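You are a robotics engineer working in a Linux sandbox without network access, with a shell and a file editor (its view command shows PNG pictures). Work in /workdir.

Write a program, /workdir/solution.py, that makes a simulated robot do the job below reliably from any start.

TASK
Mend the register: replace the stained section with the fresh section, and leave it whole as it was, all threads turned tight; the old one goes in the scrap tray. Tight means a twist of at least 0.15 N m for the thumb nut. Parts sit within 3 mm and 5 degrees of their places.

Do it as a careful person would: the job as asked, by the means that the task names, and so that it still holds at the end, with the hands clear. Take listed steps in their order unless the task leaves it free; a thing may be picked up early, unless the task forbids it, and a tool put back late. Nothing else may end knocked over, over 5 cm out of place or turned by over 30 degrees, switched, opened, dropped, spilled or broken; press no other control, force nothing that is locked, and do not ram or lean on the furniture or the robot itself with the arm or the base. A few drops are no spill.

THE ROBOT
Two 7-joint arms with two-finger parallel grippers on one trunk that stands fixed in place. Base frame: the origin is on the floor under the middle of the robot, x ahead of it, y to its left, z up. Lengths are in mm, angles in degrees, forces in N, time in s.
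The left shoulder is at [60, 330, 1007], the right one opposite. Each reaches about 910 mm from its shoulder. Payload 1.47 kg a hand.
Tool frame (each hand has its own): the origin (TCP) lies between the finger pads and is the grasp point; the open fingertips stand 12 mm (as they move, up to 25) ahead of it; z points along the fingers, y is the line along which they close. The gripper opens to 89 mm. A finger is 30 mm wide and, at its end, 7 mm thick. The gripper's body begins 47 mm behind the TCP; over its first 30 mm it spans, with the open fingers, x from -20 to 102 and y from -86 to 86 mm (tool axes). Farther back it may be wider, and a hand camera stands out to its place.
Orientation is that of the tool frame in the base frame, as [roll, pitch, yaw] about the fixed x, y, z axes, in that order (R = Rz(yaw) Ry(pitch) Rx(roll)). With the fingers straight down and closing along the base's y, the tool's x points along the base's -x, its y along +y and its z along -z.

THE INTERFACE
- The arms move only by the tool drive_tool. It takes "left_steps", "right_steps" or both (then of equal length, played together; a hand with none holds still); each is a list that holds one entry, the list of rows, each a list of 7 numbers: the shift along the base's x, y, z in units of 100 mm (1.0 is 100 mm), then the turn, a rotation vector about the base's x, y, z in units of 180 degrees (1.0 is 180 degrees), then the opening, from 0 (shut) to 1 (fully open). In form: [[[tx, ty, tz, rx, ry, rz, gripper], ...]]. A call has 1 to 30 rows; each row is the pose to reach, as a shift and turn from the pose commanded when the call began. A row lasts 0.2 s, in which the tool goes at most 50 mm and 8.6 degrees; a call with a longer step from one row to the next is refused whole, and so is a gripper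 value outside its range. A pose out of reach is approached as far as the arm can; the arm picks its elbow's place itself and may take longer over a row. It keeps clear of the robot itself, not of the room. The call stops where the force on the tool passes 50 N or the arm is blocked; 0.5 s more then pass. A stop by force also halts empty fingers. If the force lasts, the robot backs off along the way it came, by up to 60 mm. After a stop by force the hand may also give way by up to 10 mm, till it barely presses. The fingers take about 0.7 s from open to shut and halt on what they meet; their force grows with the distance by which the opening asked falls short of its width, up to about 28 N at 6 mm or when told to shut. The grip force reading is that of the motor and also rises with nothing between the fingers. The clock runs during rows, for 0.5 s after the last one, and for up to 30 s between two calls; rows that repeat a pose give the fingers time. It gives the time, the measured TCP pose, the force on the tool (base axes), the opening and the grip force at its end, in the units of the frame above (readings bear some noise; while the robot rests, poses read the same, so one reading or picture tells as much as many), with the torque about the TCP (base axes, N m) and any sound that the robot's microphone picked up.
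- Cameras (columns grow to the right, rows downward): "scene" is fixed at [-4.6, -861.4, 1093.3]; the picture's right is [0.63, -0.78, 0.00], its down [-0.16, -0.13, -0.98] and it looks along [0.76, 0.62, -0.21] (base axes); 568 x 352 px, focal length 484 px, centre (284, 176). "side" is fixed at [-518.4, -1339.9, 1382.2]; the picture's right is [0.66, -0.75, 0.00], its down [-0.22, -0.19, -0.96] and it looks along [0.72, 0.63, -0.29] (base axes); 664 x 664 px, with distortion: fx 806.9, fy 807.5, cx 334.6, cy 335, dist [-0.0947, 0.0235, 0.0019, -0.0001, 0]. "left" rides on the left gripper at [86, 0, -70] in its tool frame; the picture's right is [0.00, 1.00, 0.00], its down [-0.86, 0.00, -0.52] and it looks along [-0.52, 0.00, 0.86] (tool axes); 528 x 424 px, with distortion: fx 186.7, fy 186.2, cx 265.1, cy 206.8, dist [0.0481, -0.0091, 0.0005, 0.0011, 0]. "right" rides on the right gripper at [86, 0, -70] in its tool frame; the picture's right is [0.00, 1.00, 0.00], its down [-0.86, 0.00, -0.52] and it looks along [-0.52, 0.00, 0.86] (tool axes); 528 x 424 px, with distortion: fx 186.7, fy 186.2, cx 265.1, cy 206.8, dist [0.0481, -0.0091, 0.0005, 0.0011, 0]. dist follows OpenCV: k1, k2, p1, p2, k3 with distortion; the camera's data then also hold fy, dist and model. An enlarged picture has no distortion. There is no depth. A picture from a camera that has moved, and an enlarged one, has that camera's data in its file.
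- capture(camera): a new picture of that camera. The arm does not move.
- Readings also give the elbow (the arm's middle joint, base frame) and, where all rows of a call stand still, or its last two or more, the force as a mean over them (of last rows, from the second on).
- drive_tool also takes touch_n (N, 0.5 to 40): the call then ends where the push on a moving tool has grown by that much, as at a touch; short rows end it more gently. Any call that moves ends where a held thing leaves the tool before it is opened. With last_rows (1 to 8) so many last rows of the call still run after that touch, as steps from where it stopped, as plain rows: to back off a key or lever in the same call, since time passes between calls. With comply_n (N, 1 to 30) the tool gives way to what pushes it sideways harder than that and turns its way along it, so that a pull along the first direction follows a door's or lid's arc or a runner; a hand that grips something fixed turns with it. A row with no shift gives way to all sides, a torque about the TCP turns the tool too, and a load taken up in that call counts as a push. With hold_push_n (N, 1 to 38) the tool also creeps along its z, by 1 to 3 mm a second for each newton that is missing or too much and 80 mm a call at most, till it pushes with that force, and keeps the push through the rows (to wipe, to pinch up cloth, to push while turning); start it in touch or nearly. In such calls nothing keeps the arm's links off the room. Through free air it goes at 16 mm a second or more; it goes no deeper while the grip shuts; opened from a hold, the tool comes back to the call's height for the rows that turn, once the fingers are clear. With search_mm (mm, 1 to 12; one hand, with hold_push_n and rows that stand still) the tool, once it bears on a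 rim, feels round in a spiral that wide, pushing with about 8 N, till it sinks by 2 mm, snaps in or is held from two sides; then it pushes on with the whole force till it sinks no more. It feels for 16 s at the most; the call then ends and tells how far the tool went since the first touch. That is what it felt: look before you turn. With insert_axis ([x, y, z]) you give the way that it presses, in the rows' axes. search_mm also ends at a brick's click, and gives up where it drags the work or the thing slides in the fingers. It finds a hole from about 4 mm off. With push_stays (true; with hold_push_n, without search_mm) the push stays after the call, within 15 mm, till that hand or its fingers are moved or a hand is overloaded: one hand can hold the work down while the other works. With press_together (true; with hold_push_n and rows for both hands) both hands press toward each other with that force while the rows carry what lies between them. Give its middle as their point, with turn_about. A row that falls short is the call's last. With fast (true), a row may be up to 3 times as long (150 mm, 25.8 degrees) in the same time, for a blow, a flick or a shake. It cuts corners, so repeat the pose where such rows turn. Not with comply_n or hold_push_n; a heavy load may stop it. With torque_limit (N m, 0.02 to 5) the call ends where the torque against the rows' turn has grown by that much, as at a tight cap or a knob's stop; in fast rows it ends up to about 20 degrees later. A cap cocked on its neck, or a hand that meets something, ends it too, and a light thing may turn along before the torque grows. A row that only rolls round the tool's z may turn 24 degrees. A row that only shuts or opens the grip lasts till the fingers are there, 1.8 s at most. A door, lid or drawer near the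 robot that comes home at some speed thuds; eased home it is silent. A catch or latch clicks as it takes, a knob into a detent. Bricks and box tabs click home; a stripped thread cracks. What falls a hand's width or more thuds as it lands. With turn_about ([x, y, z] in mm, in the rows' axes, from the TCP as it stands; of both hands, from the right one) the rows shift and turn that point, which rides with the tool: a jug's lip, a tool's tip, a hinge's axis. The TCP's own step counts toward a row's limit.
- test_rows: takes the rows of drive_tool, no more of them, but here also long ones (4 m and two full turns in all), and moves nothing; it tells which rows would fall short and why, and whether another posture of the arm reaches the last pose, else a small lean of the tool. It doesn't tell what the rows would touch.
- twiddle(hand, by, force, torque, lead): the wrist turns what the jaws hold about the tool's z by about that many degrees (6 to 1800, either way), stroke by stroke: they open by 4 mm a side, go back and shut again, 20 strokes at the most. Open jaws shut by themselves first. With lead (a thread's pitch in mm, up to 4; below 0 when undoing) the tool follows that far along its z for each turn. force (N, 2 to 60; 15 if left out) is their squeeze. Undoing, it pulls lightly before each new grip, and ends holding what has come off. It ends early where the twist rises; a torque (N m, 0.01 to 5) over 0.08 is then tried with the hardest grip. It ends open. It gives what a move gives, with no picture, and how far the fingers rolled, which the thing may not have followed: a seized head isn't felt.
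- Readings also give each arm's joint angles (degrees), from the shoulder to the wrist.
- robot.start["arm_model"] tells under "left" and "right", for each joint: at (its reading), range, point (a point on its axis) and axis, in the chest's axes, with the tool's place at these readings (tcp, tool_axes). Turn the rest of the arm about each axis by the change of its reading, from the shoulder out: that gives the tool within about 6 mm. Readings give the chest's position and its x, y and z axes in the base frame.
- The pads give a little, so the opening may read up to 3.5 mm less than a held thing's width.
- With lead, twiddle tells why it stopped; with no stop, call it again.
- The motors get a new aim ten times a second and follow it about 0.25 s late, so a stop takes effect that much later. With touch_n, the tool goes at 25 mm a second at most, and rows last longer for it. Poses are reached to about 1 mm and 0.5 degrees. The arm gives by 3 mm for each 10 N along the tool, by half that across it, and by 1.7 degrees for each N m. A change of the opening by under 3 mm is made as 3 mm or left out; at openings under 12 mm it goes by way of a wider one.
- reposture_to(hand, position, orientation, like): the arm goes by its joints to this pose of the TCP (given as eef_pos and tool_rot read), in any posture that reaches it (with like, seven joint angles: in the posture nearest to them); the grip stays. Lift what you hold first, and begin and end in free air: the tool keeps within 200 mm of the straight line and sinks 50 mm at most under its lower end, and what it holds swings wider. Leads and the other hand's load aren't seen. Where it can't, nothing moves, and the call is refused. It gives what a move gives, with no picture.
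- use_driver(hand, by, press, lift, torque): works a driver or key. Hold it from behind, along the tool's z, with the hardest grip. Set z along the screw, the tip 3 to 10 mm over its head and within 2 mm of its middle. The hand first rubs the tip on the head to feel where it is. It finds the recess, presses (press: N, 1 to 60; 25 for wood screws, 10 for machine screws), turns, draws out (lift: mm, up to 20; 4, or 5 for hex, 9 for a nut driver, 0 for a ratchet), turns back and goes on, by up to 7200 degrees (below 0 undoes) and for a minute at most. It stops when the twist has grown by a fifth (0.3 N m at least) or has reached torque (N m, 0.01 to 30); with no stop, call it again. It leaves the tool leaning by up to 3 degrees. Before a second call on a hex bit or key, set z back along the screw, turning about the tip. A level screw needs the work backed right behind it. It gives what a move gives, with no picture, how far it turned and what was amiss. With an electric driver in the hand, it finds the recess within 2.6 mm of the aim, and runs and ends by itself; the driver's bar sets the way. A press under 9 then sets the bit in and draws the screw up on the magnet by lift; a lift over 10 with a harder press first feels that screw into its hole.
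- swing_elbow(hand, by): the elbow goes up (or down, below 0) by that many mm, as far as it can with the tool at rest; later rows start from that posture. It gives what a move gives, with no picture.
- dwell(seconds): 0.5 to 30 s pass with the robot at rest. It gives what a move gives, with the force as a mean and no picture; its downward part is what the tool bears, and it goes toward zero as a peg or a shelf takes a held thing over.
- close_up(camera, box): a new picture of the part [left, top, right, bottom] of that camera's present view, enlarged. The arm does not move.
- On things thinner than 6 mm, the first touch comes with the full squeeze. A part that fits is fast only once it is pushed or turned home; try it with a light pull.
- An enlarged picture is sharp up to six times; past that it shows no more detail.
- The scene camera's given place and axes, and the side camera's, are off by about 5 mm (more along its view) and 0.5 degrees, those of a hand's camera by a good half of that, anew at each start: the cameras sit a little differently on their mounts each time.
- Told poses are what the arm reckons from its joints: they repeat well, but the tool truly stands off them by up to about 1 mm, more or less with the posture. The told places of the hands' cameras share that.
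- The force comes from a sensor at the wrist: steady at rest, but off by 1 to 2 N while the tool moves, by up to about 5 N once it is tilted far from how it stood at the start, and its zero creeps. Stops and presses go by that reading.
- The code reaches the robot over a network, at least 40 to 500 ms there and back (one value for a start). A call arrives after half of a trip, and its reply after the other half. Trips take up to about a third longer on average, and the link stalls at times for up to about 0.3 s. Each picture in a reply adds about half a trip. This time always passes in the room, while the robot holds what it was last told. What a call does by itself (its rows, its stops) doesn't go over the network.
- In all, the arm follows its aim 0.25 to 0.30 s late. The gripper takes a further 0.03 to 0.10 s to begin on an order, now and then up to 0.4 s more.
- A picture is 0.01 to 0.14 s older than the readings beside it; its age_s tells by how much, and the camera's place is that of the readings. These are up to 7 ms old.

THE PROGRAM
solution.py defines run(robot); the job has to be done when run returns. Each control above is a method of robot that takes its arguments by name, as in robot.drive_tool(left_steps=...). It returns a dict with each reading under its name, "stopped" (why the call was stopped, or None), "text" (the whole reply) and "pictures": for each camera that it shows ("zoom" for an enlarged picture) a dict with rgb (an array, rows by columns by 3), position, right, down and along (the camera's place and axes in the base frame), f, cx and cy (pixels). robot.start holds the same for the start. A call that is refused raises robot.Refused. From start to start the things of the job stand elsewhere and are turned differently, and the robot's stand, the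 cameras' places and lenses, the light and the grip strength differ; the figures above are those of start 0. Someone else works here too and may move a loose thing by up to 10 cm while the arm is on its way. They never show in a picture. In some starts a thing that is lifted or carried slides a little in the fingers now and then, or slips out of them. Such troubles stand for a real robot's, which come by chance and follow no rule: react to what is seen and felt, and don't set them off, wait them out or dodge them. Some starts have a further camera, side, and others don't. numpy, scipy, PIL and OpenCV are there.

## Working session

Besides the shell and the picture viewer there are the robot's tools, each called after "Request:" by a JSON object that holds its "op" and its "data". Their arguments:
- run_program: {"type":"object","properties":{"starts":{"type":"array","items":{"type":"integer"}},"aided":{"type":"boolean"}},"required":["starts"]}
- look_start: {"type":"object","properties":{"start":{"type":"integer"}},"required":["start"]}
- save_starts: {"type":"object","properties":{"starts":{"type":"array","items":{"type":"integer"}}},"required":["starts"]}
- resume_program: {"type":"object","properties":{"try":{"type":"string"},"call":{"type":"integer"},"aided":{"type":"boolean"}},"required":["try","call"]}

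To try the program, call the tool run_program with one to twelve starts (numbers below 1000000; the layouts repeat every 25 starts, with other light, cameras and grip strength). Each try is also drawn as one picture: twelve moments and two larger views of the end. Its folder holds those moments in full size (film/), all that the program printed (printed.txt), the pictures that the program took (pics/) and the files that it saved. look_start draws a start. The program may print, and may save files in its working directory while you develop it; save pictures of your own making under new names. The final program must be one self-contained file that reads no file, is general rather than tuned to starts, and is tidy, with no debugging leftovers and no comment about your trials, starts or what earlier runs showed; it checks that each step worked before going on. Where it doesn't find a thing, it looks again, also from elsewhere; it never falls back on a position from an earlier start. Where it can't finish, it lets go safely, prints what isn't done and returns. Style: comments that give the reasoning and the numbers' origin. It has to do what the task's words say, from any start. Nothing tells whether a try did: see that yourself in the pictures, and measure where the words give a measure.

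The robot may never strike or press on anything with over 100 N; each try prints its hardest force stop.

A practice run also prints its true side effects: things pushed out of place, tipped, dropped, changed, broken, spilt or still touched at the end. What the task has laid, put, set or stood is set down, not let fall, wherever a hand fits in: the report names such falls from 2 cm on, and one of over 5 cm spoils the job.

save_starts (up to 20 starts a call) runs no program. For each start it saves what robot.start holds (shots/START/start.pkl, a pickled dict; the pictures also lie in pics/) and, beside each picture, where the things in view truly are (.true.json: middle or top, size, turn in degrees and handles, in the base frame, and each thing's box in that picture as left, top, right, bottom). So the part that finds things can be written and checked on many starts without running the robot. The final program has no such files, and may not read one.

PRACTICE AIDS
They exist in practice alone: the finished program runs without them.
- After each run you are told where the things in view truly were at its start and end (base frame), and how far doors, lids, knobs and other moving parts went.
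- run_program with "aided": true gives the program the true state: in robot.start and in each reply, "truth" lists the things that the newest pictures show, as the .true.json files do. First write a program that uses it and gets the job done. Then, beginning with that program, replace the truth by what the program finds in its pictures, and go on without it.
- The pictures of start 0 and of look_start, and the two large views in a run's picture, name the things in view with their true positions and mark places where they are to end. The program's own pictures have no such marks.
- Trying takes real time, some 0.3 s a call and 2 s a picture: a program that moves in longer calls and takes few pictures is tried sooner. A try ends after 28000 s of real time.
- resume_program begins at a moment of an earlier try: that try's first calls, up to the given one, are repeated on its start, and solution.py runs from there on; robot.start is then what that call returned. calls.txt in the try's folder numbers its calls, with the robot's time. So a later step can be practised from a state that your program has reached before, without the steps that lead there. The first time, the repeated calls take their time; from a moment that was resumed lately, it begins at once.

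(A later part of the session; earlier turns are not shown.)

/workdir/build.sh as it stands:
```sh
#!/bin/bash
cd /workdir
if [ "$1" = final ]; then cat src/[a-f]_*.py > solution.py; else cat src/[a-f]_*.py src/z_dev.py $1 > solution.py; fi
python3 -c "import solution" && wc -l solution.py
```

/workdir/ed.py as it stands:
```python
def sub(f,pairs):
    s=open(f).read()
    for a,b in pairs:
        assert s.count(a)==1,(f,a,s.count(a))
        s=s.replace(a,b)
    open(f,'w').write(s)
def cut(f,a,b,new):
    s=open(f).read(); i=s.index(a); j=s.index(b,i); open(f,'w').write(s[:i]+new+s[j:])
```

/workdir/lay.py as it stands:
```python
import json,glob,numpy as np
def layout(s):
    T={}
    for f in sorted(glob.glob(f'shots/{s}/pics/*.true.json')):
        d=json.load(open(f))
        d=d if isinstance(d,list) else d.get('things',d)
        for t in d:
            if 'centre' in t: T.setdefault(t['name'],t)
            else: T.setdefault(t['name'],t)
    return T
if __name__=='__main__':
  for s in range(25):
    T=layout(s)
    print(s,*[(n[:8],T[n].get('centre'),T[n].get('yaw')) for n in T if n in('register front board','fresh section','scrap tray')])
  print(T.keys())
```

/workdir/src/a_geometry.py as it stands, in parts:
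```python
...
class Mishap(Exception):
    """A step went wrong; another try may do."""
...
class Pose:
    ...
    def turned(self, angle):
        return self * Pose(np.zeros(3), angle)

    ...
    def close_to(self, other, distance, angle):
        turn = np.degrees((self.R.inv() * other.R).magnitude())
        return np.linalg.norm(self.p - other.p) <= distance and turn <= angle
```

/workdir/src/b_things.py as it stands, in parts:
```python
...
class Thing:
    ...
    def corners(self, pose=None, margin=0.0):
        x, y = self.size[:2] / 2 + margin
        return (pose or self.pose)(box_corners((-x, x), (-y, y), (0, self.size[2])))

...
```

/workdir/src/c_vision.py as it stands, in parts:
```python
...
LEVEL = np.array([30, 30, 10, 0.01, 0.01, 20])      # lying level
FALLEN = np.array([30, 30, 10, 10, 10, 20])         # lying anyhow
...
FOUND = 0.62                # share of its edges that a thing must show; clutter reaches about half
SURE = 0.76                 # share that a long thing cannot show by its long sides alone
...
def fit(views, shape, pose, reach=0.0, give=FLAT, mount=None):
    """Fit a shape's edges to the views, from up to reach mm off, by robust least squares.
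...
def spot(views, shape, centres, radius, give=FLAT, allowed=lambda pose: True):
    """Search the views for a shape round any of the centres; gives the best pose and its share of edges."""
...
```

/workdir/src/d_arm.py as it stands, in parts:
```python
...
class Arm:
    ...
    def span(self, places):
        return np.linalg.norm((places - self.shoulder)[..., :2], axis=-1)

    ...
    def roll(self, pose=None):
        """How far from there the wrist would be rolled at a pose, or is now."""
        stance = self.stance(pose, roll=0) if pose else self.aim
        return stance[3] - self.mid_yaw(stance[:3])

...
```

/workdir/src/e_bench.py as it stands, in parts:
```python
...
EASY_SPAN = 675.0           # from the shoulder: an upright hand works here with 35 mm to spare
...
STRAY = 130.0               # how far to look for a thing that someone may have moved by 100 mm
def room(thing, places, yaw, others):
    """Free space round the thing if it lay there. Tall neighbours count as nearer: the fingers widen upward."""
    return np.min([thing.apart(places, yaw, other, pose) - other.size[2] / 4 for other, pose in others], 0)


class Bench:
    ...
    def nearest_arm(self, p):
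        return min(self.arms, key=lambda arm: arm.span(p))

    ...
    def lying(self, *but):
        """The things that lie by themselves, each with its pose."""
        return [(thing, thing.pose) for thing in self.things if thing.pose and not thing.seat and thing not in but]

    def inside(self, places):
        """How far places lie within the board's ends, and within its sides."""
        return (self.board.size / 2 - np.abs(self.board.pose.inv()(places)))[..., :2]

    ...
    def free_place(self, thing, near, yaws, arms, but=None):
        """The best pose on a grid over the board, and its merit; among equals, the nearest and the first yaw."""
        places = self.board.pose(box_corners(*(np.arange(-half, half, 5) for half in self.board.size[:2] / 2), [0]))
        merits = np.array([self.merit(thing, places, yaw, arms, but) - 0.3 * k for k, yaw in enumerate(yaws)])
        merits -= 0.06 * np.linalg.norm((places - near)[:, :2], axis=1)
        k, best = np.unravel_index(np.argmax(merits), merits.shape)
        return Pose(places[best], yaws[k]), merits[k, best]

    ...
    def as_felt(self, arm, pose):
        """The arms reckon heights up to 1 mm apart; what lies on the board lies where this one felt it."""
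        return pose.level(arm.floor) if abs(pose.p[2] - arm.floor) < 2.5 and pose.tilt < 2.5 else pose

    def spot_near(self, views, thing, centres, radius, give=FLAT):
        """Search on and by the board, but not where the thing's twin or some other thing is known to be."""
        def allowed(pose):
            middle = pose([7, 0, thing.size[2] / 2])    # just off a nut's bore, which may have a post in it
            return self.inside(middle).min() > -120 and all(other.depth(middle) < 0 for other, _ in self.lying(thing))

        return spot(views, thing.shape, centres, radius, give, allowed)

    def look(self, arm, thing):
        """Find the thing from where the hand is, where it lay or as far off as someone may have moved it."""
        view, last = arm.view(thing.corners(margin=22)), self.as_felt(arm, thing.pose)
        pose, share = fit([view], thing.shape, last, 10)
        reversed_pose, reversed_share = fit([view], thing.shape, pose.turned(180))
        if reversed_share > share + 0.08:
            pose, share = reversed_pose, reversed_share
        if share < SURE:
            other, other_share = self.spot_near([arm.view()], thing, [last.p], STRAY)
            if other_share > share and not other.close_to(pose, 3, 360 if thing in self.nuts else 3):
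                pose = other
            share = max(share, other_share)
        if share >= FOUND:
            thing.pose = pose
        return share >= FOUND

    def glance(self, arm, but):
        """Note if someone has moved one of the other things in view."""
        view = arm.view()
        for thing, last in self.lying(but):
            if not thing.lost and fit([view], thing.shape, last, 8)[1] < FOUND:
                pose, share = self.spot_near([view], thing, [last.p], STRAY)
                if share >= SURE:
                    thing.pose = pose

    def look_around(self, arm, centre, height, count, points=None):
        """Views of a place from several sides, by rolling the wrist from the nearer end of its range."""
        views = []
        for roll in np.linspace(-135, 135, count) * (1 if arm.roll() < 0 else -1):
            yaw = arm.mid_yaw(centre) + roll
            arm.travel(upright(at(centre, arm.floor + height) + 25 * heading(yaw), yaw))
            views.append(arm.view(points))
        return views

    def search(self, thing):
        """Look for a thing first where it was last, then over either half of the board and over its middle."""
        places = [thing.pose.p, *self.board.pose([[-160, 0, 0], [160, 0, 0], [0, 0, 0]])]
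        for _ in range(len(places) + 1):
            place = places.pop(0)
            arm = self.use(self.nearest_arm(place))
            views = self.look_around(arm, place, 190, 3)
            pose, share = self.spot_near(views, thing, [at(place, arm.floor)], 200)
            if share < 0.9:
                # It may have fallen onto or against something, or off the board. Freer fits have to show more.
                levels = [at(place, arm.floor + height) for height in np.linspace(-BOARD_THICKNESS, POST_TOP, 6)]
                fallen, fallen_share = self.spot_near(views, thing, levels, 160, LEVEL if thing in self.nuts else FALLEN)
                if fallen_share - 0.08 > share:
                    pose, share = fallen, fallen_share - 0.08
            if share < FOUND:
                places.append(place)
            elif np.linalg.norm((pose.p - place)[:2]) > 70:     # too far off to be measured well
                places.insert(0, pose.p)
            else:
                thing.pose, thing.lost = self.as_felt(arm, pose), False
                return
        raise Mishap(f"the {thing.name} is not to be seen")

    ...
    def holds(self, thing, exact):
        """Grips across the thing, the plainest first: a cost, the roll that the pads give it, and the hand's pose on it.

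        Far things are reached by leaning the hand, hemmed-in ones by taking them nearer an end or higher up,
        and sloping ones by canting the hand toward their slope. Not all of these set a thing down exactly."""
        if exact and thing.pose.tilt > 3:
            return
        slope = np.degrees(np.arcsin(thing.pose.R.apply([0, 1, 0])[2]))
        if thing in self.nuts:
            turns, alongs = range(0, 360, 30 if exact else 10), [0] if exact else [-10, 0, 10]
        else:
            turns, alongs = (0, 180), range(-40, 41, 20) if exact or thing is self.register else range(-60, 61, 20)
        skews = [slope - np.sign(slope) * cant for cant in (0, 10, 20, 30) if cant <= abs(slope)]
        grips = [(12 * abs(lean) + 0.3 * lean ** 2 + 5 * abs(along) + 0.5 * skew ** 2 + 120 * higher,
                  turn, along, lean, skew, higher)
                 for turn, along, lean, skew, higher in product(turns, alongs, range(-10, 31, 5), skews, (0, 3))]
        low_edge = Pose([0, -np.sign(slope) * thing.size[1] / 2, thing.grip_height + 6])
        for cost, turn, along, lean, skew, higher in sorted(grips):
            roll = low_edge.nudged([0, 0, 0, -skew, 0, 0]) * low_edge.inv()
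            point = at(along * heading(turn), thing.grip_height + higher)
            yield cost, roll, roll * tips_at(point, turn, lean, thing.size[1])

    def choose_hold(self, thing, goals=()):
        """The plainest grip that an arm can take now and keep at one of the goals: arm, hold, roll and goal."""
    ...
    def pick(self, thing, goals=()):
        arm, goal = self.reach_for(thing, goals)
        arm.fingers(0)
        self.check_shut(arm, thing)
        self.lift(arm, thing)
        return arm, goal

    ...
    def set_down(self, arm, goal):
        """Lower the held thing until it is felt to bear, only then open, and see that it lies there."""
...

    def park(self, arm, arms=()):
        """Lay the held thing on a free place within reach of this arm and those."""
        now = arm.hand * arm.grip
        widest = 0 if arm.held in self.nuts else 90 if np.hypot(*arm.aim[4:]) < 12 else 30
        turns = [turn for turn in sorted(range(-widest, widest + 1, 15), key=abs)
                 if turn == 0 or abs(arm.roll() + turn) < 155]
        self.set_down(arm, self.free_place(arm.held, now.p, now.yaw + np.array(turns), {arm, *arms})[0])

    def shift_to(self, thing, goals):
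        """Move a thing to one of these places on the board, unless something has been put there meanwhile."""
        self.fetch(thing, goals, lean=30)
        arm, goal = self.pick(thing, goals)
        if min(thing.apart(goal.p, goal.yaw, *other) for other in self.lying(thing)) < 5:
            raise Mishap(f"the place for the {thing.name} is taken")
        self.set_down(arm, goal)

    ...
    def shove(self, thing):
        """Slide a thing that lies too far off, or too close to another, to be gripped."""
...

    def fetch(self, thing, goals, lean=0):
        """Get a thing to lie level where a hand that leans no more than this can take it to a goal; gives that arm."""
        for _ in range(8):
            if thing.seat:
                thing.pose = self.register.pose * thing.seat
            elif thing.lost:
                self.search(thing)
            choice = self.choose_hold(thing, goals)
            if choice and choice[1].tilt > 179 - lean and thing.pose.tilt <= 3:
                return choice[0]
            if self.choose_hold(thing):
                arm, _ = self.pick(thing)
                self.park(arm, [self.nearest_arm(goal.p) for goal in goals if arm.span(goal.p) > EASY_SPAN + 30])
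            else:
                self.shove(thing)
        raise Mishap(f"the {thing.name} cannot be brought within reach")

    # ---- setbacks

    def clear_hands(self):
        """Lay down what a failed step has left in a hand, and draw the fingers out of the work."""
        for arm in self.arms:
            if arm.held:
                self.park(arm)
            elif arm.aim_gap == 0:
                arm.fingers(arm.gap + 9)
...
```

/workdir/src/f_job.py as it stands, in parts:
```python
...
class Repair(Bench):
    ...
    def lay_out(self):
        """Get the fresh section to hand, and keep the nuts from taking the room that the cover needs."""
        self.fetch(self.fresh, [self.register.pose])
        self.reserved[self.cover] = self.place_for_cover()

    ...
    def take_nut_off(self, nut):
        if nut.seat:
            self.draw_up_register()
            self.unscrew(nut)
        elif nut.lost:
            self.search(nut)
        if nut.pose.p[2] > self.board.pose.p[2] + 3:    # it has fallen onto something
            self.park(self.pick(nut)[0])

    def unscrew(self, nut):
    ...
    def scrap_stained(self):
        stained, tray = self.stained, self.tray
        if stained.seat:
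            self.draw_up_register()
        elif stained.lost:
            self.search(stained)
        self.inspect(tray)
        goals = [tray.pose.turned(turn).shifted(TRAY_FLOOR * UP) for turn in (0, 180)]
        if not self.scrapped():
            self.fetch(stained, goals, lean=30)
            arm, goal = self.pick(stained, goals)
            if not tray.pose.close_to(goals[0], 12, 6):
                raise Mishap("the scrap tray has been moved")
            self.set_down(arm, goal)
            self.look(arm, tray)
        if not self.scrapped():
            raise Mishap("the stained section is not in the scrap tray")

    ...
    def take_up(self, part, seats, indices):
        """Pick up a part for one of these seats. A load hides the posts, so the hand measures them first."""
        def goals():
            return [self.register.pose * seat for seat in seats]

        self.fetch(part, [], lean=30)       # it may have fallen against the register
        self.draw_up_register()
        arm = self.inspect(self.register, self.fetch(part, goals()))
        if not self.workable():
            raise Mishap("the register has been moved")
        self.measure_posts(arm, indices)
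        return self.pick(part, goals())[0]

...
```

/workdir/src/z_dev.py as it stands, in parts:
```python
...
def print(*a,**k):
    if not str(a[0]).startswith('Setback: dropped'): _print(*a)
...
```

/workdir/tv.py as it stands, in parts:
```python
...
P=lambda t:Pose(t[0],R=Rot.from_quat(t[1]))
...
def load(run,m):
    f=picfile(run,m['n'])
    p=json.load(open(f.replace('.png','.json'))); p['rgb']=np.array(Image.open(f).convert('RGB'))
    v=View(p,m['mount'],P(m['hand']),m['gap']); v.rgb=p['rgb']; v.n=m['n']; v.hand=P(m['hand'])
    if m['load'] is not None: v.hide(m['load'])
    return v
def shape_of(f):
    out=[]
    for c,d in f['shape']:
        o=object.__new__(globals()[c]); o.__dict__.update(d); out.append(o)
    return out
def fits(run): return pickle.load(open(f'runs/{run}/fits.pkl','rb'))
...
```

View /workdir/view/m.png

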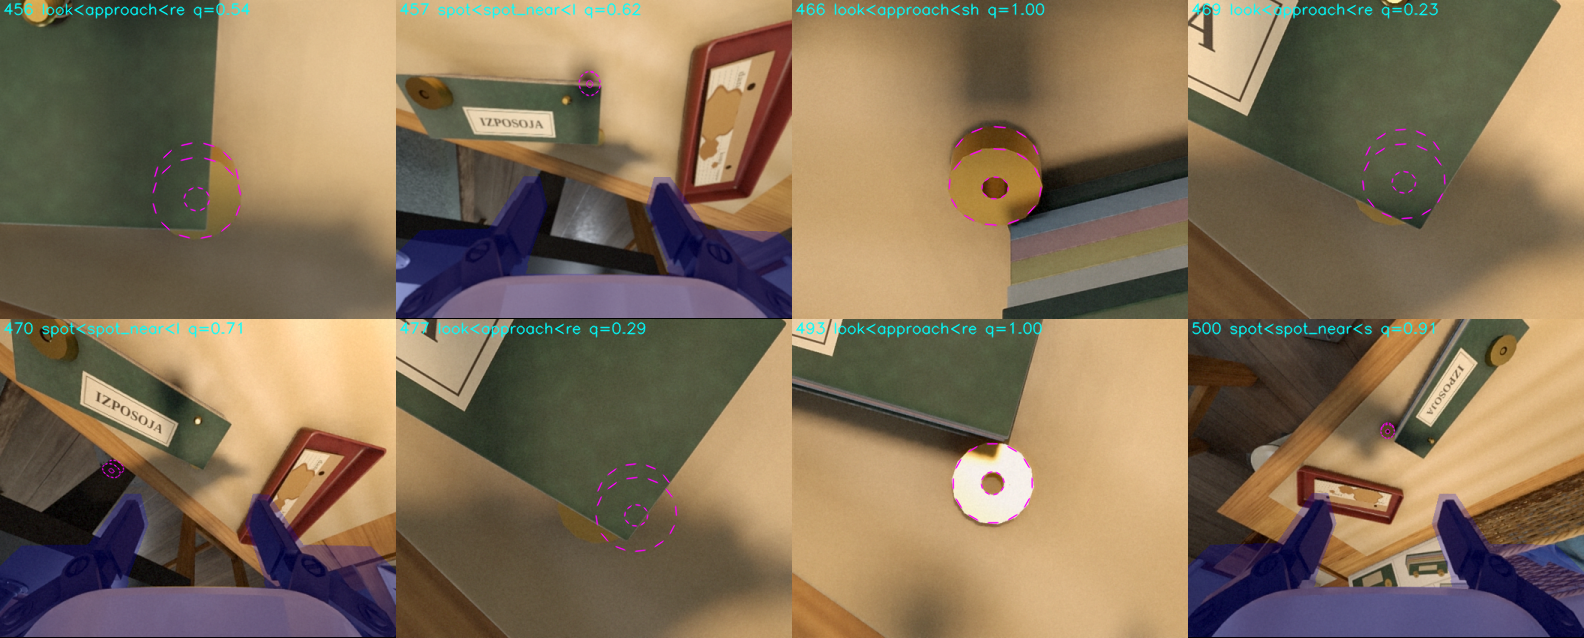

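```bash
cd /workdir && python3 - <<'E'
from ed import sub,cut
cut('src/e_bench.py',"    def look(self, arm, thing):","    def look_around(",'''    def look(self, arm, thing):
        """Measure the thing from where the hand is; tells whether it shows about where it was expected."""
        view, last = arm.view(thing.corners(margin=22)), self.as_felt(arm, thing.pose)
        pose, share = fit([view], thing.shape, last, 10)
        reversed_pose, reversed_share = fit([view], thing.shape, pose.turned(180))
        if reversed_share > share + 0.08:
            pose, share = reversed_pose, reversed_share
        if share < FOUND:
            return False
        if share < SURE:
            other, other_share = self.spot_near([arm.view()], thing, [last.p], STRAY)
            if other_share > share and not other.close_to(pose, 3, 360 if thing in self.nuts else 3):
                return False
        thing.pose = pose
        return True

    def glance(self, arm, but):
        """Note if someone has moved one of the other things in view."""
        view = arm.view()
        for thing, last in self.lying(but):
            if not thing.lost and fit([view], thing.shape, last, 8)[1] < FOUND:
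                pose, share = self.spot_near([view], thing, [last.p], STRAY)
                if share >= SURE and self.inside(pose.p).min() > -20:
                    thing.pose = pose

''')
cut('src/e_bench.py',"        if exact and thing.pose.tilt > 3:","        low_edge =",'''        slope = np.degrees(np.arcsin(thing.pose.R.apply([0, 1, 0])[2]))
        if thing.pose.tilt > (3 if exact else 40):
            return
        leans = range(-10, 31, 5)
        if thing in self.nuts:      # leaning fingers reach down to a nut only with their lower corner
            turns = range(0, 360, 30 if exact else 10)
            sets = [(-lean / 3, lean) for lean in leans] + ([] if exact else [(-10, 0), (10, 0)])
        else:
            farthest = 40 if exact or thing is self.register else 60
            turns, sets = (0, 180), product(range(-farthest, farthest + 1, 20), leans)
        skews = [slope - np.sign(slope) * cant for cant in (0, 10, 20, 30) if cant <= abs(slope)]
        grips = [(12 * abs(lean) + 0.3 * lean ** 2 + 5 * abs(along) + 0.5 * skew ** 2 + 120 * higher,
                  turn, along, lean, skew, higher)
                 for turn, (along, lean), skew, higher in product(turns, sets, skews, (0, 3))]
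''')
cut('src/e_bench.py',"    def park(self, arm, arms=()):","    def shift_to(",'''    def park(self, arm, goals=()):
        """Lay the held thing on a free place; if it can be, on one from which a hand can take it to a goal."""
        thing, now = arm.held, arm.hand * arm.grip
        arms = {arm, *(self.nearest_arm(goal.p) for goal in goals if arm.span(goal.p) > EASY_SPAN + 30)}
        widest = 0 if thing in self.nuts else 90 if np.hypot(*arm.aim[4:]) < 12 else 30
        options = []
        for turn in range(-widest, widest + 1, 15):
            if turn == 0 or abs(arm.roll() + turn) < 155:
                thing.pose, merit = self.free_place(thing, now.p, [now.yaw + turn], arms)
                suits = len(arms) > 1 and self.choose_hold(thing, goals) is not None
                options.append((merit - 0.04 * abs(turn) + 100 * suits, thing.pose))
        self.set_down(arm, max(options, key=lambda option: option[0])[1])

''')
cut('src/e_bench.py',"    def fetch(self, thing, goals, lean=0):","    # ---- setbacks",'''    def fetch(self, thing, goals=(), lean=30):
        """Get a loose thing to lie flat on the bench, where a hand that leans no more than this can take it
        to a goal; gives that arm."""
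        for _ in range(8):
            if thing.seat:
                thing.pose = self.register.pose * thing.seat
            elif thing.lost:
                self.search(thing)
            flat = thing.pose.tilt <= 3 and thing.pose.p[2] < self.board.pose.p[2] + 3
            choice = self.choose_hold(thing, goals)
            if (flat or thing.seat) and choice and choice[1].tilt > 179 - lean:
                return choice[0]
            if self.choose_hold(thing):
                self.park(self.pick(thing)[0], goals)
            else:
                self.shove(thing)
        raise Mishap(f"the {thing.name} cannot be brought within reach")

''')
sub('src/e_bench.py',[("self.fetch(thing, goals, lean=30)","self.fetch(thing, goals)")])
sub('src/f_job.py',[("self.fetch(stained, goals, lean=30)","self.fetch(stained, goals)"),
("self.fetch(part, [], lean=30)       # it may have fallen against the register","self.fetch(part)        # it may have fallen onto the register"),
("self.fetch(part, goals()))","self.fetch(part, goals(), lean=0))"),
("self.fetch(self.fresh, [self.register.pose])","self.fetch(self.fresh, [self.register.pose], lean=0)"),
("""        elif nut.lost:
            self.search(nut)
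        if nut.pose.p[2] > self.board.pose.p[2] + 3:    # it has fallen onto something
            self.park(self.pick(nut)[0])
""","""        self.fetch(nut)
        if room(nut, nut.pose.p, 0, self.lying(nut)) < 5:       # it has fallen where it is in the way
            self.park(self.pick(nut)[0])
""")])
E
cat > t_sp.py <<'E'
from tv import *
def test(run,n,give):
    f=[f for f in fits(run) if f['who'].startswith('spot') and f['views'][-1]['n']==n][-1]
    views=[load(run,m) for m in f['views']]; t=time.time()
    p,q=spot(views,shape_of(f),f['centres'],f['radius'],give); print(run,n,f['out'] and P(f['out']),round(f['q'],2),'->',p,round(q,2),round(time.time()-t,1))
for a in ('019_start18',154),('019_start1',542),('019_start14',170):
    f=[f for f in fits(a[0]) if f['who'].startswith('spot') and f['views'][-1]['n']==a[1]][-1]
    views=[load(a[0],m) for m in f['views']]
    print(P(f['out']),f['q'],fit(views,shape_of(f),P(f['out']),4,FALLEN))
E
python3 t_sp.py; ./lg 019_start18 148 155 | grep "TRUTH th"
```

```text
(612.5 -65.1 796.2 y-4.7) 0.6927710843373494 ((611.2 -63.9 796.1 y-5.9 t10.0), np.float64(0.7363636363636363))
(614.9 -64.5 809.0 y-3.3) 0.9393939393939394 ((614.9 -64.5 809.0 y-1.4 t0.1), np.float64(0.9246987951807228))
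(612.9 -53.4 809.7 y2.6) 0.8353293413173652 ((612.3 -53.3 809.8 y1.1 t3.6), np.float64(0.8787878787878788))
[150 300] TRUTH thumb nut (613 -62 803) 177 35
```

```bash
cd /workdir && for r in 019_start18 017_start12 019_start6 019_start7 019_start0 019_start14; do echo $r; tail -n 150 runs/$r/log.txt | grep "spot_near<search" | tail -n 10 | sed 's/.*\] (/(/; s/\.[0-9]\([ )]\)/\1/g; s/ [0-9.]*s$//' | tr '\n' ' '; echo; done
```

```text
019_start18
(630 -57 740 y-0) q=0.42 (612 -65 796 y-4) q=0.69 (658 -197 740 y2) q=0.56 (611 -64 795 y1) q=0.73 (630 -56 740 y0) q=0.49 (612 -65 795 y-1) q=0.67 (765 202 739 y-2) q=0.34 (684 44 754 y-4) q=0.50 (600 -86 740 y2) q=0.38 (611 -64 787 y2) q=0.75 
017_start12
(673 -83 739 y2) q=0.32 (494 62 721 y-1) q=0.40 (638 -315 740 y3) q=0.53 (641 -225 770 y4) q=0.51 (683 278 739 y3) q=0.44 (623 59 797 y-3) q=0.80 (674 -81 739 y-0) q=0.37 (605 87 728 y-1) q=0.45 (593 83 740 y-1) q=0.41 (622 60 799 y-1) q=0.82 
019_start6
(618 -45 750 y91) q=0.32 (595 -27 730 y94 t83) q=0.57 (646 -366 750 y90) q=0.34 (658 -353 797 y88 t50) q=0.52 (800 369 751 y-108) q=0.41 (751 246 784 y-107 t67) q=0.40 (564 13 750 y-1) q=0.39 (723 -167 793 y87 t63) q=0.49 (618 -46 750 y91) q=0.34 (595 -34 742 y93 t82) q=0.57 
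019_start7
(632 59 753 y77) q=0.26 (604 65 833 y78 t77) q=0.41 (676 -214 752 y176) q=0.34 (688 -251 826 y174 t6) q=0.43 (529 16 753 y-88) q=0.36 (612 69 753 y78 t87) q=0.47 (585 -45 752 y-88) q=0.23 (611 64 798 y-95 t56) q=0.47 (534 51 753 y90) q=0.26 (625 78 749 y78 t83) q=0.46 
019_start0
(558 -99 746 y90) q=0.50 (558 -99 745 y90 t11) q=0.65 (650 -465 746 y-99) q=0.25 (723 -449 812 y-6 t53) q=0.39 (560 -99 746 y89) q=0.39 (559 -99 745 y90 t8) q=0.41 (561 -99 746 y89) q=0.42 (567 -109 773 y91 t64) q=0.42 (558 -99 746 y90) q=0.47 (558 -99 745 y90 t12) q=0.66 
019_start14
(689 -159 751 y73) q=0.33 (689 -127 738 y73 t41) q=0.46 (699 -125 751 y73) q=0.40 (712 -291 781 y-3 t2) q=0.44 (700 -124 751 y73) q=0.26 (612 20 778 y129 t36) q=0.41 (706 -102 751 y73) q=0.29 (703 -123 729 y74 t8) q=0.54 (689 -159 751 y73) q=0.31 (689 -123 738 y-107 t41) q=0.45 
```

```bash
cd /workdir && python3 - <<'E'
from ed import sub,cut
sub('src/e_bench.py',[("""                fallen, fallen_share = self.spot_near(views, thing, levels, 160, LEVEL if thing in self.nuts else FALLEN)
                if fallen_share - 0.08 > share:
                    pose, share = fallen, fallen_share - 0.08
""","""                fallen = self.spot_near(views, thing, levels, 160, LEVEL if thing in self.nuts else FALLEN)
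                if fallen[1] > share + 0.08:
                    pose, share = fallen
""")])
E
python3 mock.py | grep -c STUCK; python3 mock.py 3 | grep  STUCK; ./build.sh
```

```text
0
6 t611 n292 w636 R140 l:reg r11 s642 | l:reg r11 s642 | l:reg r11 s642 | SHOVE fre [-88 -20] | SHOVE fre [-54 -12] | l:reg r11 s642 | l:reg r11 s642 | l:reg r11 s642 | r:cov r24 s585 L5 | l:reg r11 s642 | r:sta r28 s692 L5 | l:reg r11 s642 | l:reg r11 s642 | l:reg r11 s642 | l:reg r11 s642 | l:reg r11 s642 | l:reg r11 s642 | l:reg r11 s642 | l:reg r11 s642 | STUCK the register has been moved
1597 solution.py
```

Request:
{"op": "run_program", "data": {"starts": [29,33,36,38,40,42,44,45,46,47,48,49], "aided": true}}

```text
start 29: the program ran to its end; ended at 872 s after 464 calls; force stops 0; side effects: none; picture: runs/020_start29/film.png
truly, at the start (base frame, mm): register back board middle [630.0, 94.0, 788.0], turned -39.0 degrees; blue section middle [630.0, 95.0, 770.0], turned -39.0 degrees; pink section middle [630.0, 95.0, 779.0], turned -39.0 degrees; yellow section middle [630.0, 95.0, 788.0], turned -39.0 degrees; fresh section middle [751.0, 177.0, 762.0], turned 96.0 degrees; register front board middle [630.0, 94.0, 805.0], turned -39.0 degrees; thumb nut middle [597.0, 141.0, 815.0], turned -39.0 degrees; thumb nut middle [683.0, 72.0, 815.0], turned -39.0 degrees; stained section middle [630.0, 95.0, 797.0], turned -39.0 degrees; scrap tray top [685.0, -187.0, 761.0], turned -177.0 degrees; short work board middle [684.0, -43.0, 753.0], turned -84.0 degrees; scrap tray middle [685.0, -187.0, 770.0], turned -177.0 degrees
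truly, at the end (base frame, mm): register back board middle [629.0, 93.0, 788.0], turned -39.0 degrees; blue section middle [629.0, 94.0, 770.0], turned -39.0 degrees; pink section middle [629.0, 93.0, 779.0], turned -39.0 degrees; yellow section middle [629.0, 94.0, 788.0], turned -39.0 degrees; fresh section middle [629.0, 94.0, 797.0], turned -39.0 degrees; register front board middle [629.0, 94.0, 805.0], turned -39.0 degrees; thumb nut middle [596.0, 140.0, 815.0], turned -82.0 degrees; thumb nut middle [682.0, 71.0, 815.0], turned -77.0 degrees; stained section middle [686.0, -187.0, 766.0], turned 93.0 degrees; scrap tray top [685.0, -187.0, 761.0], turned -177.0 degrees; scrap tray middle [685.0, -187.0, 770.0], turned -177.0 degrees
Setback: the stained section slipped out of the fingers.
Setback: the posts do not show through the cover.
The register is mended.
sim 871.9 calls 464 real 1347

start 33: the program ran to its end; ended at 802 s after 391 calls; force stops 0; side effects: none; picture: runs/020_start33/film.png
truly, at the start (base frame, mm): register back board middle [619.0, -10.0, 780.0], turned -88.0 degrees; blue section middle [620.0, -10.0, 761.0], turned -88.0 degrees; pink section middle [620.0, -10.0, 770.0], turned -88.0 degrees; yellow section middle [620.0, -10.0, 779.0], turned -88.0 degrees; fresh section middle [763.0, 85.0, 753.0], turned 113.0 degrees; register front board middle [619.0, -10.0, 797.0], turned -88.0 degrees; thumb nut middle [633.0, 46.0, 806.0], turned -88.0 degrees; thumb nut middle [637.0, -64.0, 806.0], turned -88.0 degrees; stained section middle [620.0, -10.0, 788.0], turned -88.0 degrees; scrap tray top [763.0, -202.0, 753.0], turned -86.0 degrees; scrap tray middle [763.0, -202.0, 761.0], turned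 -86.0 degrees; short work board middle [699.0, 24.0, 744.0], turned -86.0 degrees
truly, at the end (base frame, mm): register back board middle [632.0, -8.0, 780.0], turned -88.0 degrees; blue section middle [632.0, -8.0, 761.0], turned -88.0 degrees; pink section middle [632.0, -8.0, 770.0], turned -88.0 degrees; yellow section middle [632.0, -8.0, 779.0], turned -88.0 degrees; fresh section middle [632.0, -8.0, 788.0], turned -88.0 degrees; register front board middle [632.0, -8.0, 797.0], turned -87.0 degrees; thumb nut middle [646.0, 48.0, 806.0], turned 172.0 degrees; thumb nut middle [650.0, -62.0, 806.0], turned -134.0 degrees; stained section middle [763.0, -202.0, 757.0], turned -176.0 degrees; scrap tray top [764.0, -202.0, 753.0], turned -86.0 degrees
Setback: the fingers met something on their way to the fresh section.
Setback: the thumb nut slipped out of the fingers.
The register is mended.
sim 801.8 calls 391 real 1282

start 36: the program ran to its end; ended at 699 s after 401 calls; force stops 0; side effects: none; picture: runs/020_start36/film.png
truly, at the start (base frame, mm): register back board middle [687.0, -97.0, 771.0], turned -88.0 degrees; blue section middle [687.0, -97.0, 753.0], turned -88.0 degrees; pink section middle [687.0, -97.0, 762.0], turned -88.0 degrees; yellow section middle [687.0, -97.0, 771.0], turned -88.0 degrees; fresh section middle [751.0, 109.0, 745.0], turned 157.0 degrees; register front board middle [687.0, -97.0, 788.0], turned -88.0 degrees; thumb nut middle [700.0, -41.0, 798.0], turned -88.0 degrees; thumb nut middle [705.0, -151.0, 798.0], turned -88.0 degrees; stained section middle [687.0, -97.0, 780.0], turned -88.0 degrees; scrap tray top [756.0, -274.0, 744.0], turned -87.0 degrees; short work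 board middle [695.0, -46.0, 736.0], turned -87.0 degrees; scrap tray middle [756.0, -274.0, 753.0], turned -87.0 degrees
truly, at the end (base frame, mm): register back board middle [686.0, -97.0, 771.0], turned -88.0 degrees; blue section middle [687.0, -97.0, 753.0], turned -88.0 degrees; pink section middle [687.0, -97.0, 762.0], turned -87.0 degrees; yellow section middle [687.0, -98.0, 771.0], turned -87.0 degrees; fresh section middle [687.0, -97.0, 780.0], turned -88.0 degrees; register front board middle [687.0, -97.0, 788.0], turned -88.0 degrees; thumb nut middle [700.0, -41.0, 798.0], turned 24.0 degrees; thumb nut middle [704.0, -151.0, 798.0], turned -103.0 degrees; stained section middle [743.0, -261.0, 749.0], turned 180.0 degrees; scrap tray top [756.0, -274.0, 744.0], turned -87.0 degrees; scrap tray middle [756.0, -274.0, 753.0], turned -87.0 degrees
Setback: the stained section slipped out of the fingers.
Setback: the thumb nut is not between the fingers.
The register is mended.
sim 699.4 calls 401 real 1075

start 38: the program ran to its end; ended at 743 s after 408 calls; force stops 0; side effects: none; picture: runs/020_start38/film.png
truly, at the start (base frame, mm): register back board middle [672.0, -61.0, 788.0], turned -47.0 degrees; blue section middle [673.0, -61.0, 770.0], turned -47.0 degrees; pink section middle [673.0, -61.0, 779.0], turned -47.0 degrees; yellow section middle [673.0, -61.0, 788.0], turned -47.0 degrees; fresh section middle [758.0, 113.0, 762.0], turned -96.0 degrees; register front board middle [672.0, -61.0, 805.0], turned -47.0 degrees; thumb nut middle [646.0, -10.0, 814.0], turned -47.0 degrees; thumb nut middle [721.0, -91.0, 814.0], turned -47.0 degrees; stained section middle [673.0, -61.0, 797.0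], turned -47.0 degrees; scrap tray top [730.0, -323.0, 761.0], turned -95.0 degrees; short work board middle [701.0, -90.0, 753.0], turned -95.0 degrees
truly, at the end (base frame, mm): register back board middle [672.0, -62.0, 788.0], turned -47.0 degrees; blue section middle [673.0, -62.0, 770.0], turned -47.0 degrees; pink section middle [673.0, -62.0, 779.0], turned -47.0 degrees; yellow section middle [673.0, -62.0, 788.0], turned -47.0 degrees; fresh section middle [673.0, -62.0, 797.0], turned -47.0 degrees; register front board middle [672.0, -62.0, 805.0], turned -47.0 degrees; thumb nut middle [647.0, -11.0, 814.0], turned -142.0 degrees; thumb nut middle [721.0, -92.0, 814.0], turned 101.0 degrees; stained section middle [730.0, -324.0, 766.0], turned 175.0 degrees; scrap tray top [730.0, -323.0, 761.0], turned -95.0 degrees; scrap tray middle [730.0, -323.0, 770.0], turned -95.0 degrees
Setback: the cover is not between the fingers.
The register is mended.
sim 743.1 calls 408 real 1222

start 40: the program ran to its end; ended at 681 s after 396 calls; force stops 0; side effects: none; picture: runs/020_start40/film.png
truly, at the start (base frame, mm): register back board middle [601.0, 144.0, 783.0], turned -110.0 degrees; blue section middle [602.0, 144.0, 765.0], turned -110.0 degrees; pink section middle [602.0, 144.0, 774.0], turned -110.0 degrees; yellow section middle [602.0, 144.0, 783.0], turned -110.0 degrees; fresh section middle [749.0, -45.0, 757.0], turned 21.0 degrees; register front board middle [601.0, 144.0, 800.0], turned -110.0 degrees; thumb nut middle [635.0, 190.0, 810.0], turned -110.0 degrees; thumb nut middle [597.0, 87.0, 810.0], turned -110.0 degrees; stained section middle [602.0, 144.0, 792.0], turned -110.0 degrees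; scrap tray top [733.0, -230.0, 756.0], turned -88.0 degrees; short work board middle [674.0, -2.0, 748.0], turned -88.0 degrees; scrap tray middle [733.0, -230.0, 765.0], turned -88.0 degrees
truly, at the end (base frame, mm): register back board middle [601.0, 144.0, 783.0], turned -110.0 degrees; blue section middle [602.0, 144.0, 765.0], turned -110.0 degrees; pink section middle [602.0, 144.0, 774.0], turned -110.0 degrees; yellow section middle [601.0, 144.0, 783.0], turned -110.0 degrees; fresh section middle [602.0, 144.0, 792.0], turned -110.0 degrees; register front board middle [602.0, 144.0, 800.0], turned -110.0 degrees; thumb nut middle [635.0, 190.0, 810.0], turned 180.0 degrees; thumb nut middle [598.0, 87.0, 810.0], turned 28.0 degrees; stained section middle [733.0, -230.0, 761.0], turned -178.0 degrees; scrap tray top [733.0, -230.0, 756.0], turned -88.0 degrees; scrap tray middle [733.0, -230.0, 765.0], turned -88.0 degrees
Setback: the thumb nut slipped out of the fingers.
The register is mended.
sim 681.0 calls 396 real 1119

start 42: the program ran to its end; ended at 749 s after 385 calls; force stops 0; side effects: none; picture: runs/020_start42/film.png
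truly, at the start (base frame, mm): register back board middle [659.0, 163.0, 786.0], turned -54.0 degrees; blue section middle [660.0, 163.0, 768.0], turned -54.0 degrees; pink section middle [660.0, 163.0, 777.0], turned -54.0 degrees; yellow section middle [660.0, 163.0, 786.0], turned -54.0 degrees; fresh section middle [819.0, 227.0, 760.0], turned -129.0 degrees; register front board middle [659.0, 163.0, 803.0], turned -54.0 degrees; thumb nut middle [640.0, 217.0, 813.0], turned -54.0 degrees; thumb nut middle [705.0, 128.0, 813.0], turned -54.0 degrees; stained section middle [660.0, 163.0, 795.0], turned -54.0 degrees; scrap tray top [815.0, -228.0, 759.0], turned -83.0 degrees
truly, at the end (base frame, mm): register back board middle [659.0, 163.0, 786.0], turned -54.0 degrees; blue section middle [659.0, 163.0, 768.0], turned -54.0 degrees; pink section middle [659.0, 163.0, 777.0], turned -54.0 degrees; yellow section middle [659.0, 163.0, 786.0], turned -54.0 degrees; fresh section middle [659.0, 163.0, 795.0], turned -54.0 degrees; register front board middle [659.0, 162.0, 803.0], turned -54.0 degrees; thumb nut middle [639.0, 216.0, 813.0], turned -136.0 degrees; thumb nut middle [704.0, 128.0, 813.0], turned -115.0 degrees; stained section middle [815.0, -228.0, 764.0], turned -173.0 degrees; scrap tray top [815.0, -228.0, 759.0], turned -83.0 degrees
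The register is mended.
sim 749.0 calls 385 real 1169

start 44: the program ran to its end; ended at 728 s after 385 calls; force stops 0; side effects: none; picture: runs/020_start44/film.png
truly, at the start (base frame, mm): register back board middle [669.0, -74.0, 776.0], turned -45.0 degrees; blue section middle [670.0, -73.0, 758.0], turned -45.0 degrees; pink section middle [670.0, -73.0, 767.0], turned -45.0 degrees; yellow section middle [670.0, -73.0, 776.0], turned -45.0 degrees; fresh section middle [754.0, 89.0, 750.0], turned -43.0 degrees; register front board middle [669.0, -74.0, 793.0], turned -45.0 degrees; thumb nut middle [642.0, -23.0, 803.0], turned -45.0 degrees; thumb nut middle [719.0, -102.0, 803.0], turned -45.0 degrees; stained section middle [670.0, -73.0, 785.0], turned -45.0 degrees; scrap tray top [601.0, -282.0, 749.0], turned 144.0 degrees; scrap tray middle [601.0, -282.0, 758.0], turned 144.0 degrees; short work board middle [679.0, -139.0, 741.0], turned -98.0 degrees
truly, at the end (base frame, mm): register back board middle [668.0, -73.0, 776.0], turned -45.0 degrees; blue section middle [668.0, -73.0, 758.0], turned -45.0 degrees; pink section middle [668.0, -73.0, 767.0], turned -45.0 degrees; yellow section middle [668.0, -73.0, 776.0], turned -45.0 degrees; fresh section middle [668.0, -73.0, 785.0], turned -45.0 degrees; register front board middle [668.0, -73.0, 793.0], turned -45.0 degrees; thumb nut middle [640.0, -23.0, 803.0], turned 56.0 degrees; thumb nut middle [718.0, -100.0, 803.0], turned -99.0 degrees; stained section middle [602.0, -281.0, 754.0], turned -126.0 degrees; scrap tray top [602.0, -282.0, 749.0], turned 144.0 degrees; scrap tray middle [602.0, -282.0, 758.0], turned 144.0 degrees; short work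 board middle [679.0, -139.0, 741.0], turned -98.0 degrees
The register is mended.
sim 728.2 calls 385 real 1214

start 45: the program ran to its end; ended at 810 s after 421 calls; force stops 0; side effects: none; picture: runs/020_start45/film.png
truly, at the start (base frame, mm): register back board middle [663.0, 171.0, 782.0], turned -48.0 degrees; blue section middle [663.0, 172.0, 764.0], turned -48.0 degrees; pink section middle [663.0, 172.0, 773.0], turned -48.0 degrees; yellow section middle [663.0, 172.0, 782.0], turned -48.0 degrees; fresh section middle [797.0, -11.0, 756.0], turned 2.0 degrees; register front board middle [663.0, 171.0, 799.0], turned -48.0 degrees; thumb nut middle [638.0, 223.0, 808.0], turned -48.0 degrees; thumb nut middle [711.0, 141.0, 808.0], turned -48.0 degrees; stained section middle [663.0, 172.0, 791.0], turned -48.0 degrees; scrap tray top [765.0, -220.0, 755.0], turned -85.0 degrees
truly, at the end (base frame, mm): register back board middle [664.0, 170.0, 782.0], turned -48.0 degrees; blue section middle [665.0, 170.0, 764.0], turned -48.0 degrees; pink section middle [665.0, 171.0, 773.0], turned -48.0 degrees; yellow section middle [664.0, 171.0, 782.0], turned -48.0 degrees; fresh section middle [664.0, 171.0, 791.0], turned -48.0 degrees; register front board middle [664.0, 170.0, 799.0], turned -48.0 degrees; thumb nut middle [640.0, 222.0, 808.0], turned -83.0 degrees; thumb nut middle [713.0, 140.0, 808.0], turned 104.0 degrees; stained section middle [766.0, -221.0, 760.0], turned -174.0 degrees; scrap tray top [766.0, -221.0, 755.0], turned -84.0 degrees
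Setback: the thumb nut does not go over the posts.
The register is mended.
sim 809.7 calls 421 real 1385

start 46: the program ran to its end; ended at 669 s after 371 calls; force stops 0; side effects: none; picture: runs/020_start46/film.png
truly, at the start (base frame, mm): register back board middle [668.0, 145.0, 788.0], turned -56.0 degrees; blue section middle [668.0, 146.0, 770.0], turned -56.0 degrees; pink section middle [668.0, 146.0, 779.0], turned -56.0 degrees; yellow section middle [668.0, 146.0, 787.0], turned -56.0 degrees; fresh section middle [840.0, 269.0, 762.0], turned 94.0 degrees; register front board middle [668.0, 145.0, 805.0], turned -56.0 degrees; thumb nut middle [650.0, 200.0, 814.0], turned -56.0 degrees; thumb nut middle [712.0, 109.0, 814.0], turned -56.0 degrees; stained section middle [668.0, 146.0, 796.0], turned -56.0 degrees; scrap tray top [650.0, -135.0, 761.0], turned -147.0 degrees; scrap tray middle [650.0, -135.0, 770.0], turned -147.0 degrees
truly, at the end (base frame, mm): register back board middle [668.0, 147.0, 788.0], turned -56.0 degrees; blue section middle [668.0, 147.0, 770.0], turned -56.0 degrees; pink section middle [669.0, 146.0, 779.0], turned -56.0 degrees; yellow section middle [668.0, 146.0, 787.0], turned -56.0 degrees; fresh section middle [669.0, 146.0, 796.0], turned -55.0 degrees; register front board middle [669.0, 146.0, 805.0], turned -56.0 degrees; thumb nut middle [650.0, 201.0, 814.0], turned 70.0 degrees; thumb nut middle [712.0, 110.0, 814.0], turned -119.0 degrees; stained section middle [649.0, -134.0, 766.0], turned 123.0 degrees; scrap tray top [650.0, -135.0, 761.0], turned -147.0 degrees; scrap tray middle [650.0, -135.0, 770.0], turned -147.0 degrees
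Setback: the left hand does not get to its place.
Setback: the thumb nut slipped out of the fingers.
The register is mended.
sim 668.9 calls 371 real 1033

start 47: the program ran to its end; ended at 723 s after 391 calls; force stops 0; side effects: none; picture: runs/020_start47/film.png
truly, at the start (base frame, mm): register back board middle [667.0, -44.0, 780.0], turned -86.0 degrees; blue section middle [668.0, -44.0, 762.0], turned -86.0 degrees; pink section middle [668.0, -44.0, 771.0], turned -86.0 degrees; yellow section middle [668.0, -44.0, 780.0], turned -86.0 degrees; fresh section middle [830.0, 22.0, 754.0], turned 20.0 degrees; register front board middle [667.0, -44.0, 797.0], turned -86.0 degrees; thumb nut middle [679.0, 12.0, 807.0], turned -86.0 degrees; thumb nut middle [688.0, -97.0, 807.0], turned -86.0 degrees; stained section middle [668.0, -44.0, 789.0], turned -86.0 degrees; scrap tray top [635.0, -292.0, 753.0], turned 118.0 degrees; scrap tray middle [635.0, -292.0, 762.0], turned 118.0 degrees; short work board middle [718.0, -165.0, 745.0], turned -95.0 degrees
truly, at the end (base frame, mm): register back board middle [667.0, -44.0, 780.0], turned -86.0 degrees; blue section middle [667.0, -45.0, 762.0], turned -86.0 degrees; pink section middle [667.0, -45.0, 771.0], turned -86.0 degrees; yellow section middle [667.0, -45.0, 780.0], turned -86.0 degrees; fresh section middle [667.0, -45.0, 789.0], turned -86.0 degrees; register front board middle [667.0, -44.0, 797.0], turned -86.0 degrees; thumb nut middle [679.0, 12.0, 807.0], turned -144.0 degrees; thumb nut middle [687.0, -98.0, 807.0], turned 33.0 degrees; stained section middle [636.0, -291.0, 758.0], turned 27.0 degrees; scrap tray top [635.0, -292.0, 753.0], turned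 118.0 degrees; scrap tray middle [635.0, -292.0, 762.0], turned 118.0 degrees
The register is mended.
sim 723.2 calls 391 real 1160

start 48: the program ran to its end; ended at 663 s after 359 calls; force stops 0; side effects: none; picture: runs/020_start48/film.png
truly, at the start (base frame, mm): register back board middle [670.0, -91.0, 781.0], turned -58.0 degrees; blue section middle [670.0, -90.0, 763.0], turned -58.0 degrees; pink section middle [670.0, -90.0, 772.0], turned -58.0 degrees; yellow section middle [670.0, -90.0, 781.0], turned -58.0 degrees; fresh section middle [695.0, 134.0, 755.0], turned 34.0 degrees; register front board middle [670.0, -91.0, 798.0], turned -58.0 degrees; thumb nut middle [654.0, -36.0, 807.0], turned -58.0 degrees; thumb nut middle [713.0, -129.0, 807.0], turned -58.0 degrees; stained section middle [670.0, -90.0, 790.0], turned -58.0 degrees; scrap tray top [759.0, -266.0, 754.0], turned -90.0 degrees; short work board middle [707.0, -36.0, 746.0], turned -90.0 degrees; scrap tray middle [759.0, -266.0, 763.0], turned -90.0 degrees
truly, at the end (base frame, mm): register back board middle [670.0, -91.0, 781.0], turned -58.0 degrees; blue section middle [670.0, -91.0, 763.0], turned -58.0 degrees; pink section middle [670.0, -90.0, 772.0], turned -58.0 degrees; yellow section middle [670.0, -91.0, 781.0], turned -58.0 degrees; fresh section middle [670.0, -91.0, 790.0], turned -58.0 degrees; register front board middle [670.0, -91.0, 798.0], turned -58.0 degrees; thumb nut middle [654.0, -36.0, 807.0], turned 44.0 degrees; thumb nut middle [713.0, -129.0, 807.0], turned 85.0 degrees; stained section middle [757.0, -266.0, 759.0], turned -179.0 degrees; scrap tray top [759.0, -266.0, 754.0], turned -90.0 degrees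; scrap tray middle [759.0, -266.0, 763.0], turned -90.0 degrees
The register is mended.
sim 662.8 calls 359 real 1072

start 49: the program ran to its end; ended at 833 s after 390 calls; force stops 0; side effects: none; picture: runs/020_start49/film.png
truly, at the start (base frame, mm): register back board middle [713.0, -85.0, 781.0], turned -87.0 degrees; blue section middle [713.0, -85.0, 763.0], turned -87.0 degrees; pink section middle [713.0, -85.0, 772.0], turned -87.0 degrees; yellow section middle [713.0, -85.0, 781.0], turned -87.0 degrees; fresh section middle [745.0, 125.0, 755.0], turned 74.0 degrees; register front board middle [713.0, -85.0, 798.0], turned -87.0 degrees; thumb nut middle [726.0, -30.0, 808.0], turned -87.0 degrees; thumb nut middle [732.0, -139.0, 808.0], turned -87.0 degrees; stained section middle [713.0, -85.0, 790.0], turned -87.0 degrees; scrap tray top [780.0, -312.0, 754.0], turned -89.0 degrees; scrap tray middle [780.0, -312.0, 763.0], turned -89.0 degrees; short work board middle [725.0, -83.0, 746.0], turned -89.0 degrees
truly, at the end (base frame, mm): register back board middle [713.0, -83.0, 781.0], turned -88.0 degrees; blue section middle [714.0, -83.0, 763.0], turned -87.0 degrees; pink section middle [714.0, -83.0, 772.0], turned -87.0 degrees; yellow section middle [714.0, -83.0, 781.0], turned -88.0 degrees; fresh section middle [714.0, -83.0, 790.0], turned -87.0 degrees; register front board middle [714.0, -84.0, 798.0], turned -87.0 degrees; thumb nut middle [727.0, -27.0, 808.0], turned -156.0 degrees; thumb nut middle [732.0, -137.0, 808.0], turned 42.0 degrees; stained section middle [781.0, -311.0, 759.0], turned -179.0 degrees; scrap tray top [780.0, -312.0, 754.0], turned -89.0 degrees; scrap tray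 middle [780.0, -312.0, 763.0], turned -89.0 degrees
The register is mended.
sim 832.4 calls 390 real 1327
```

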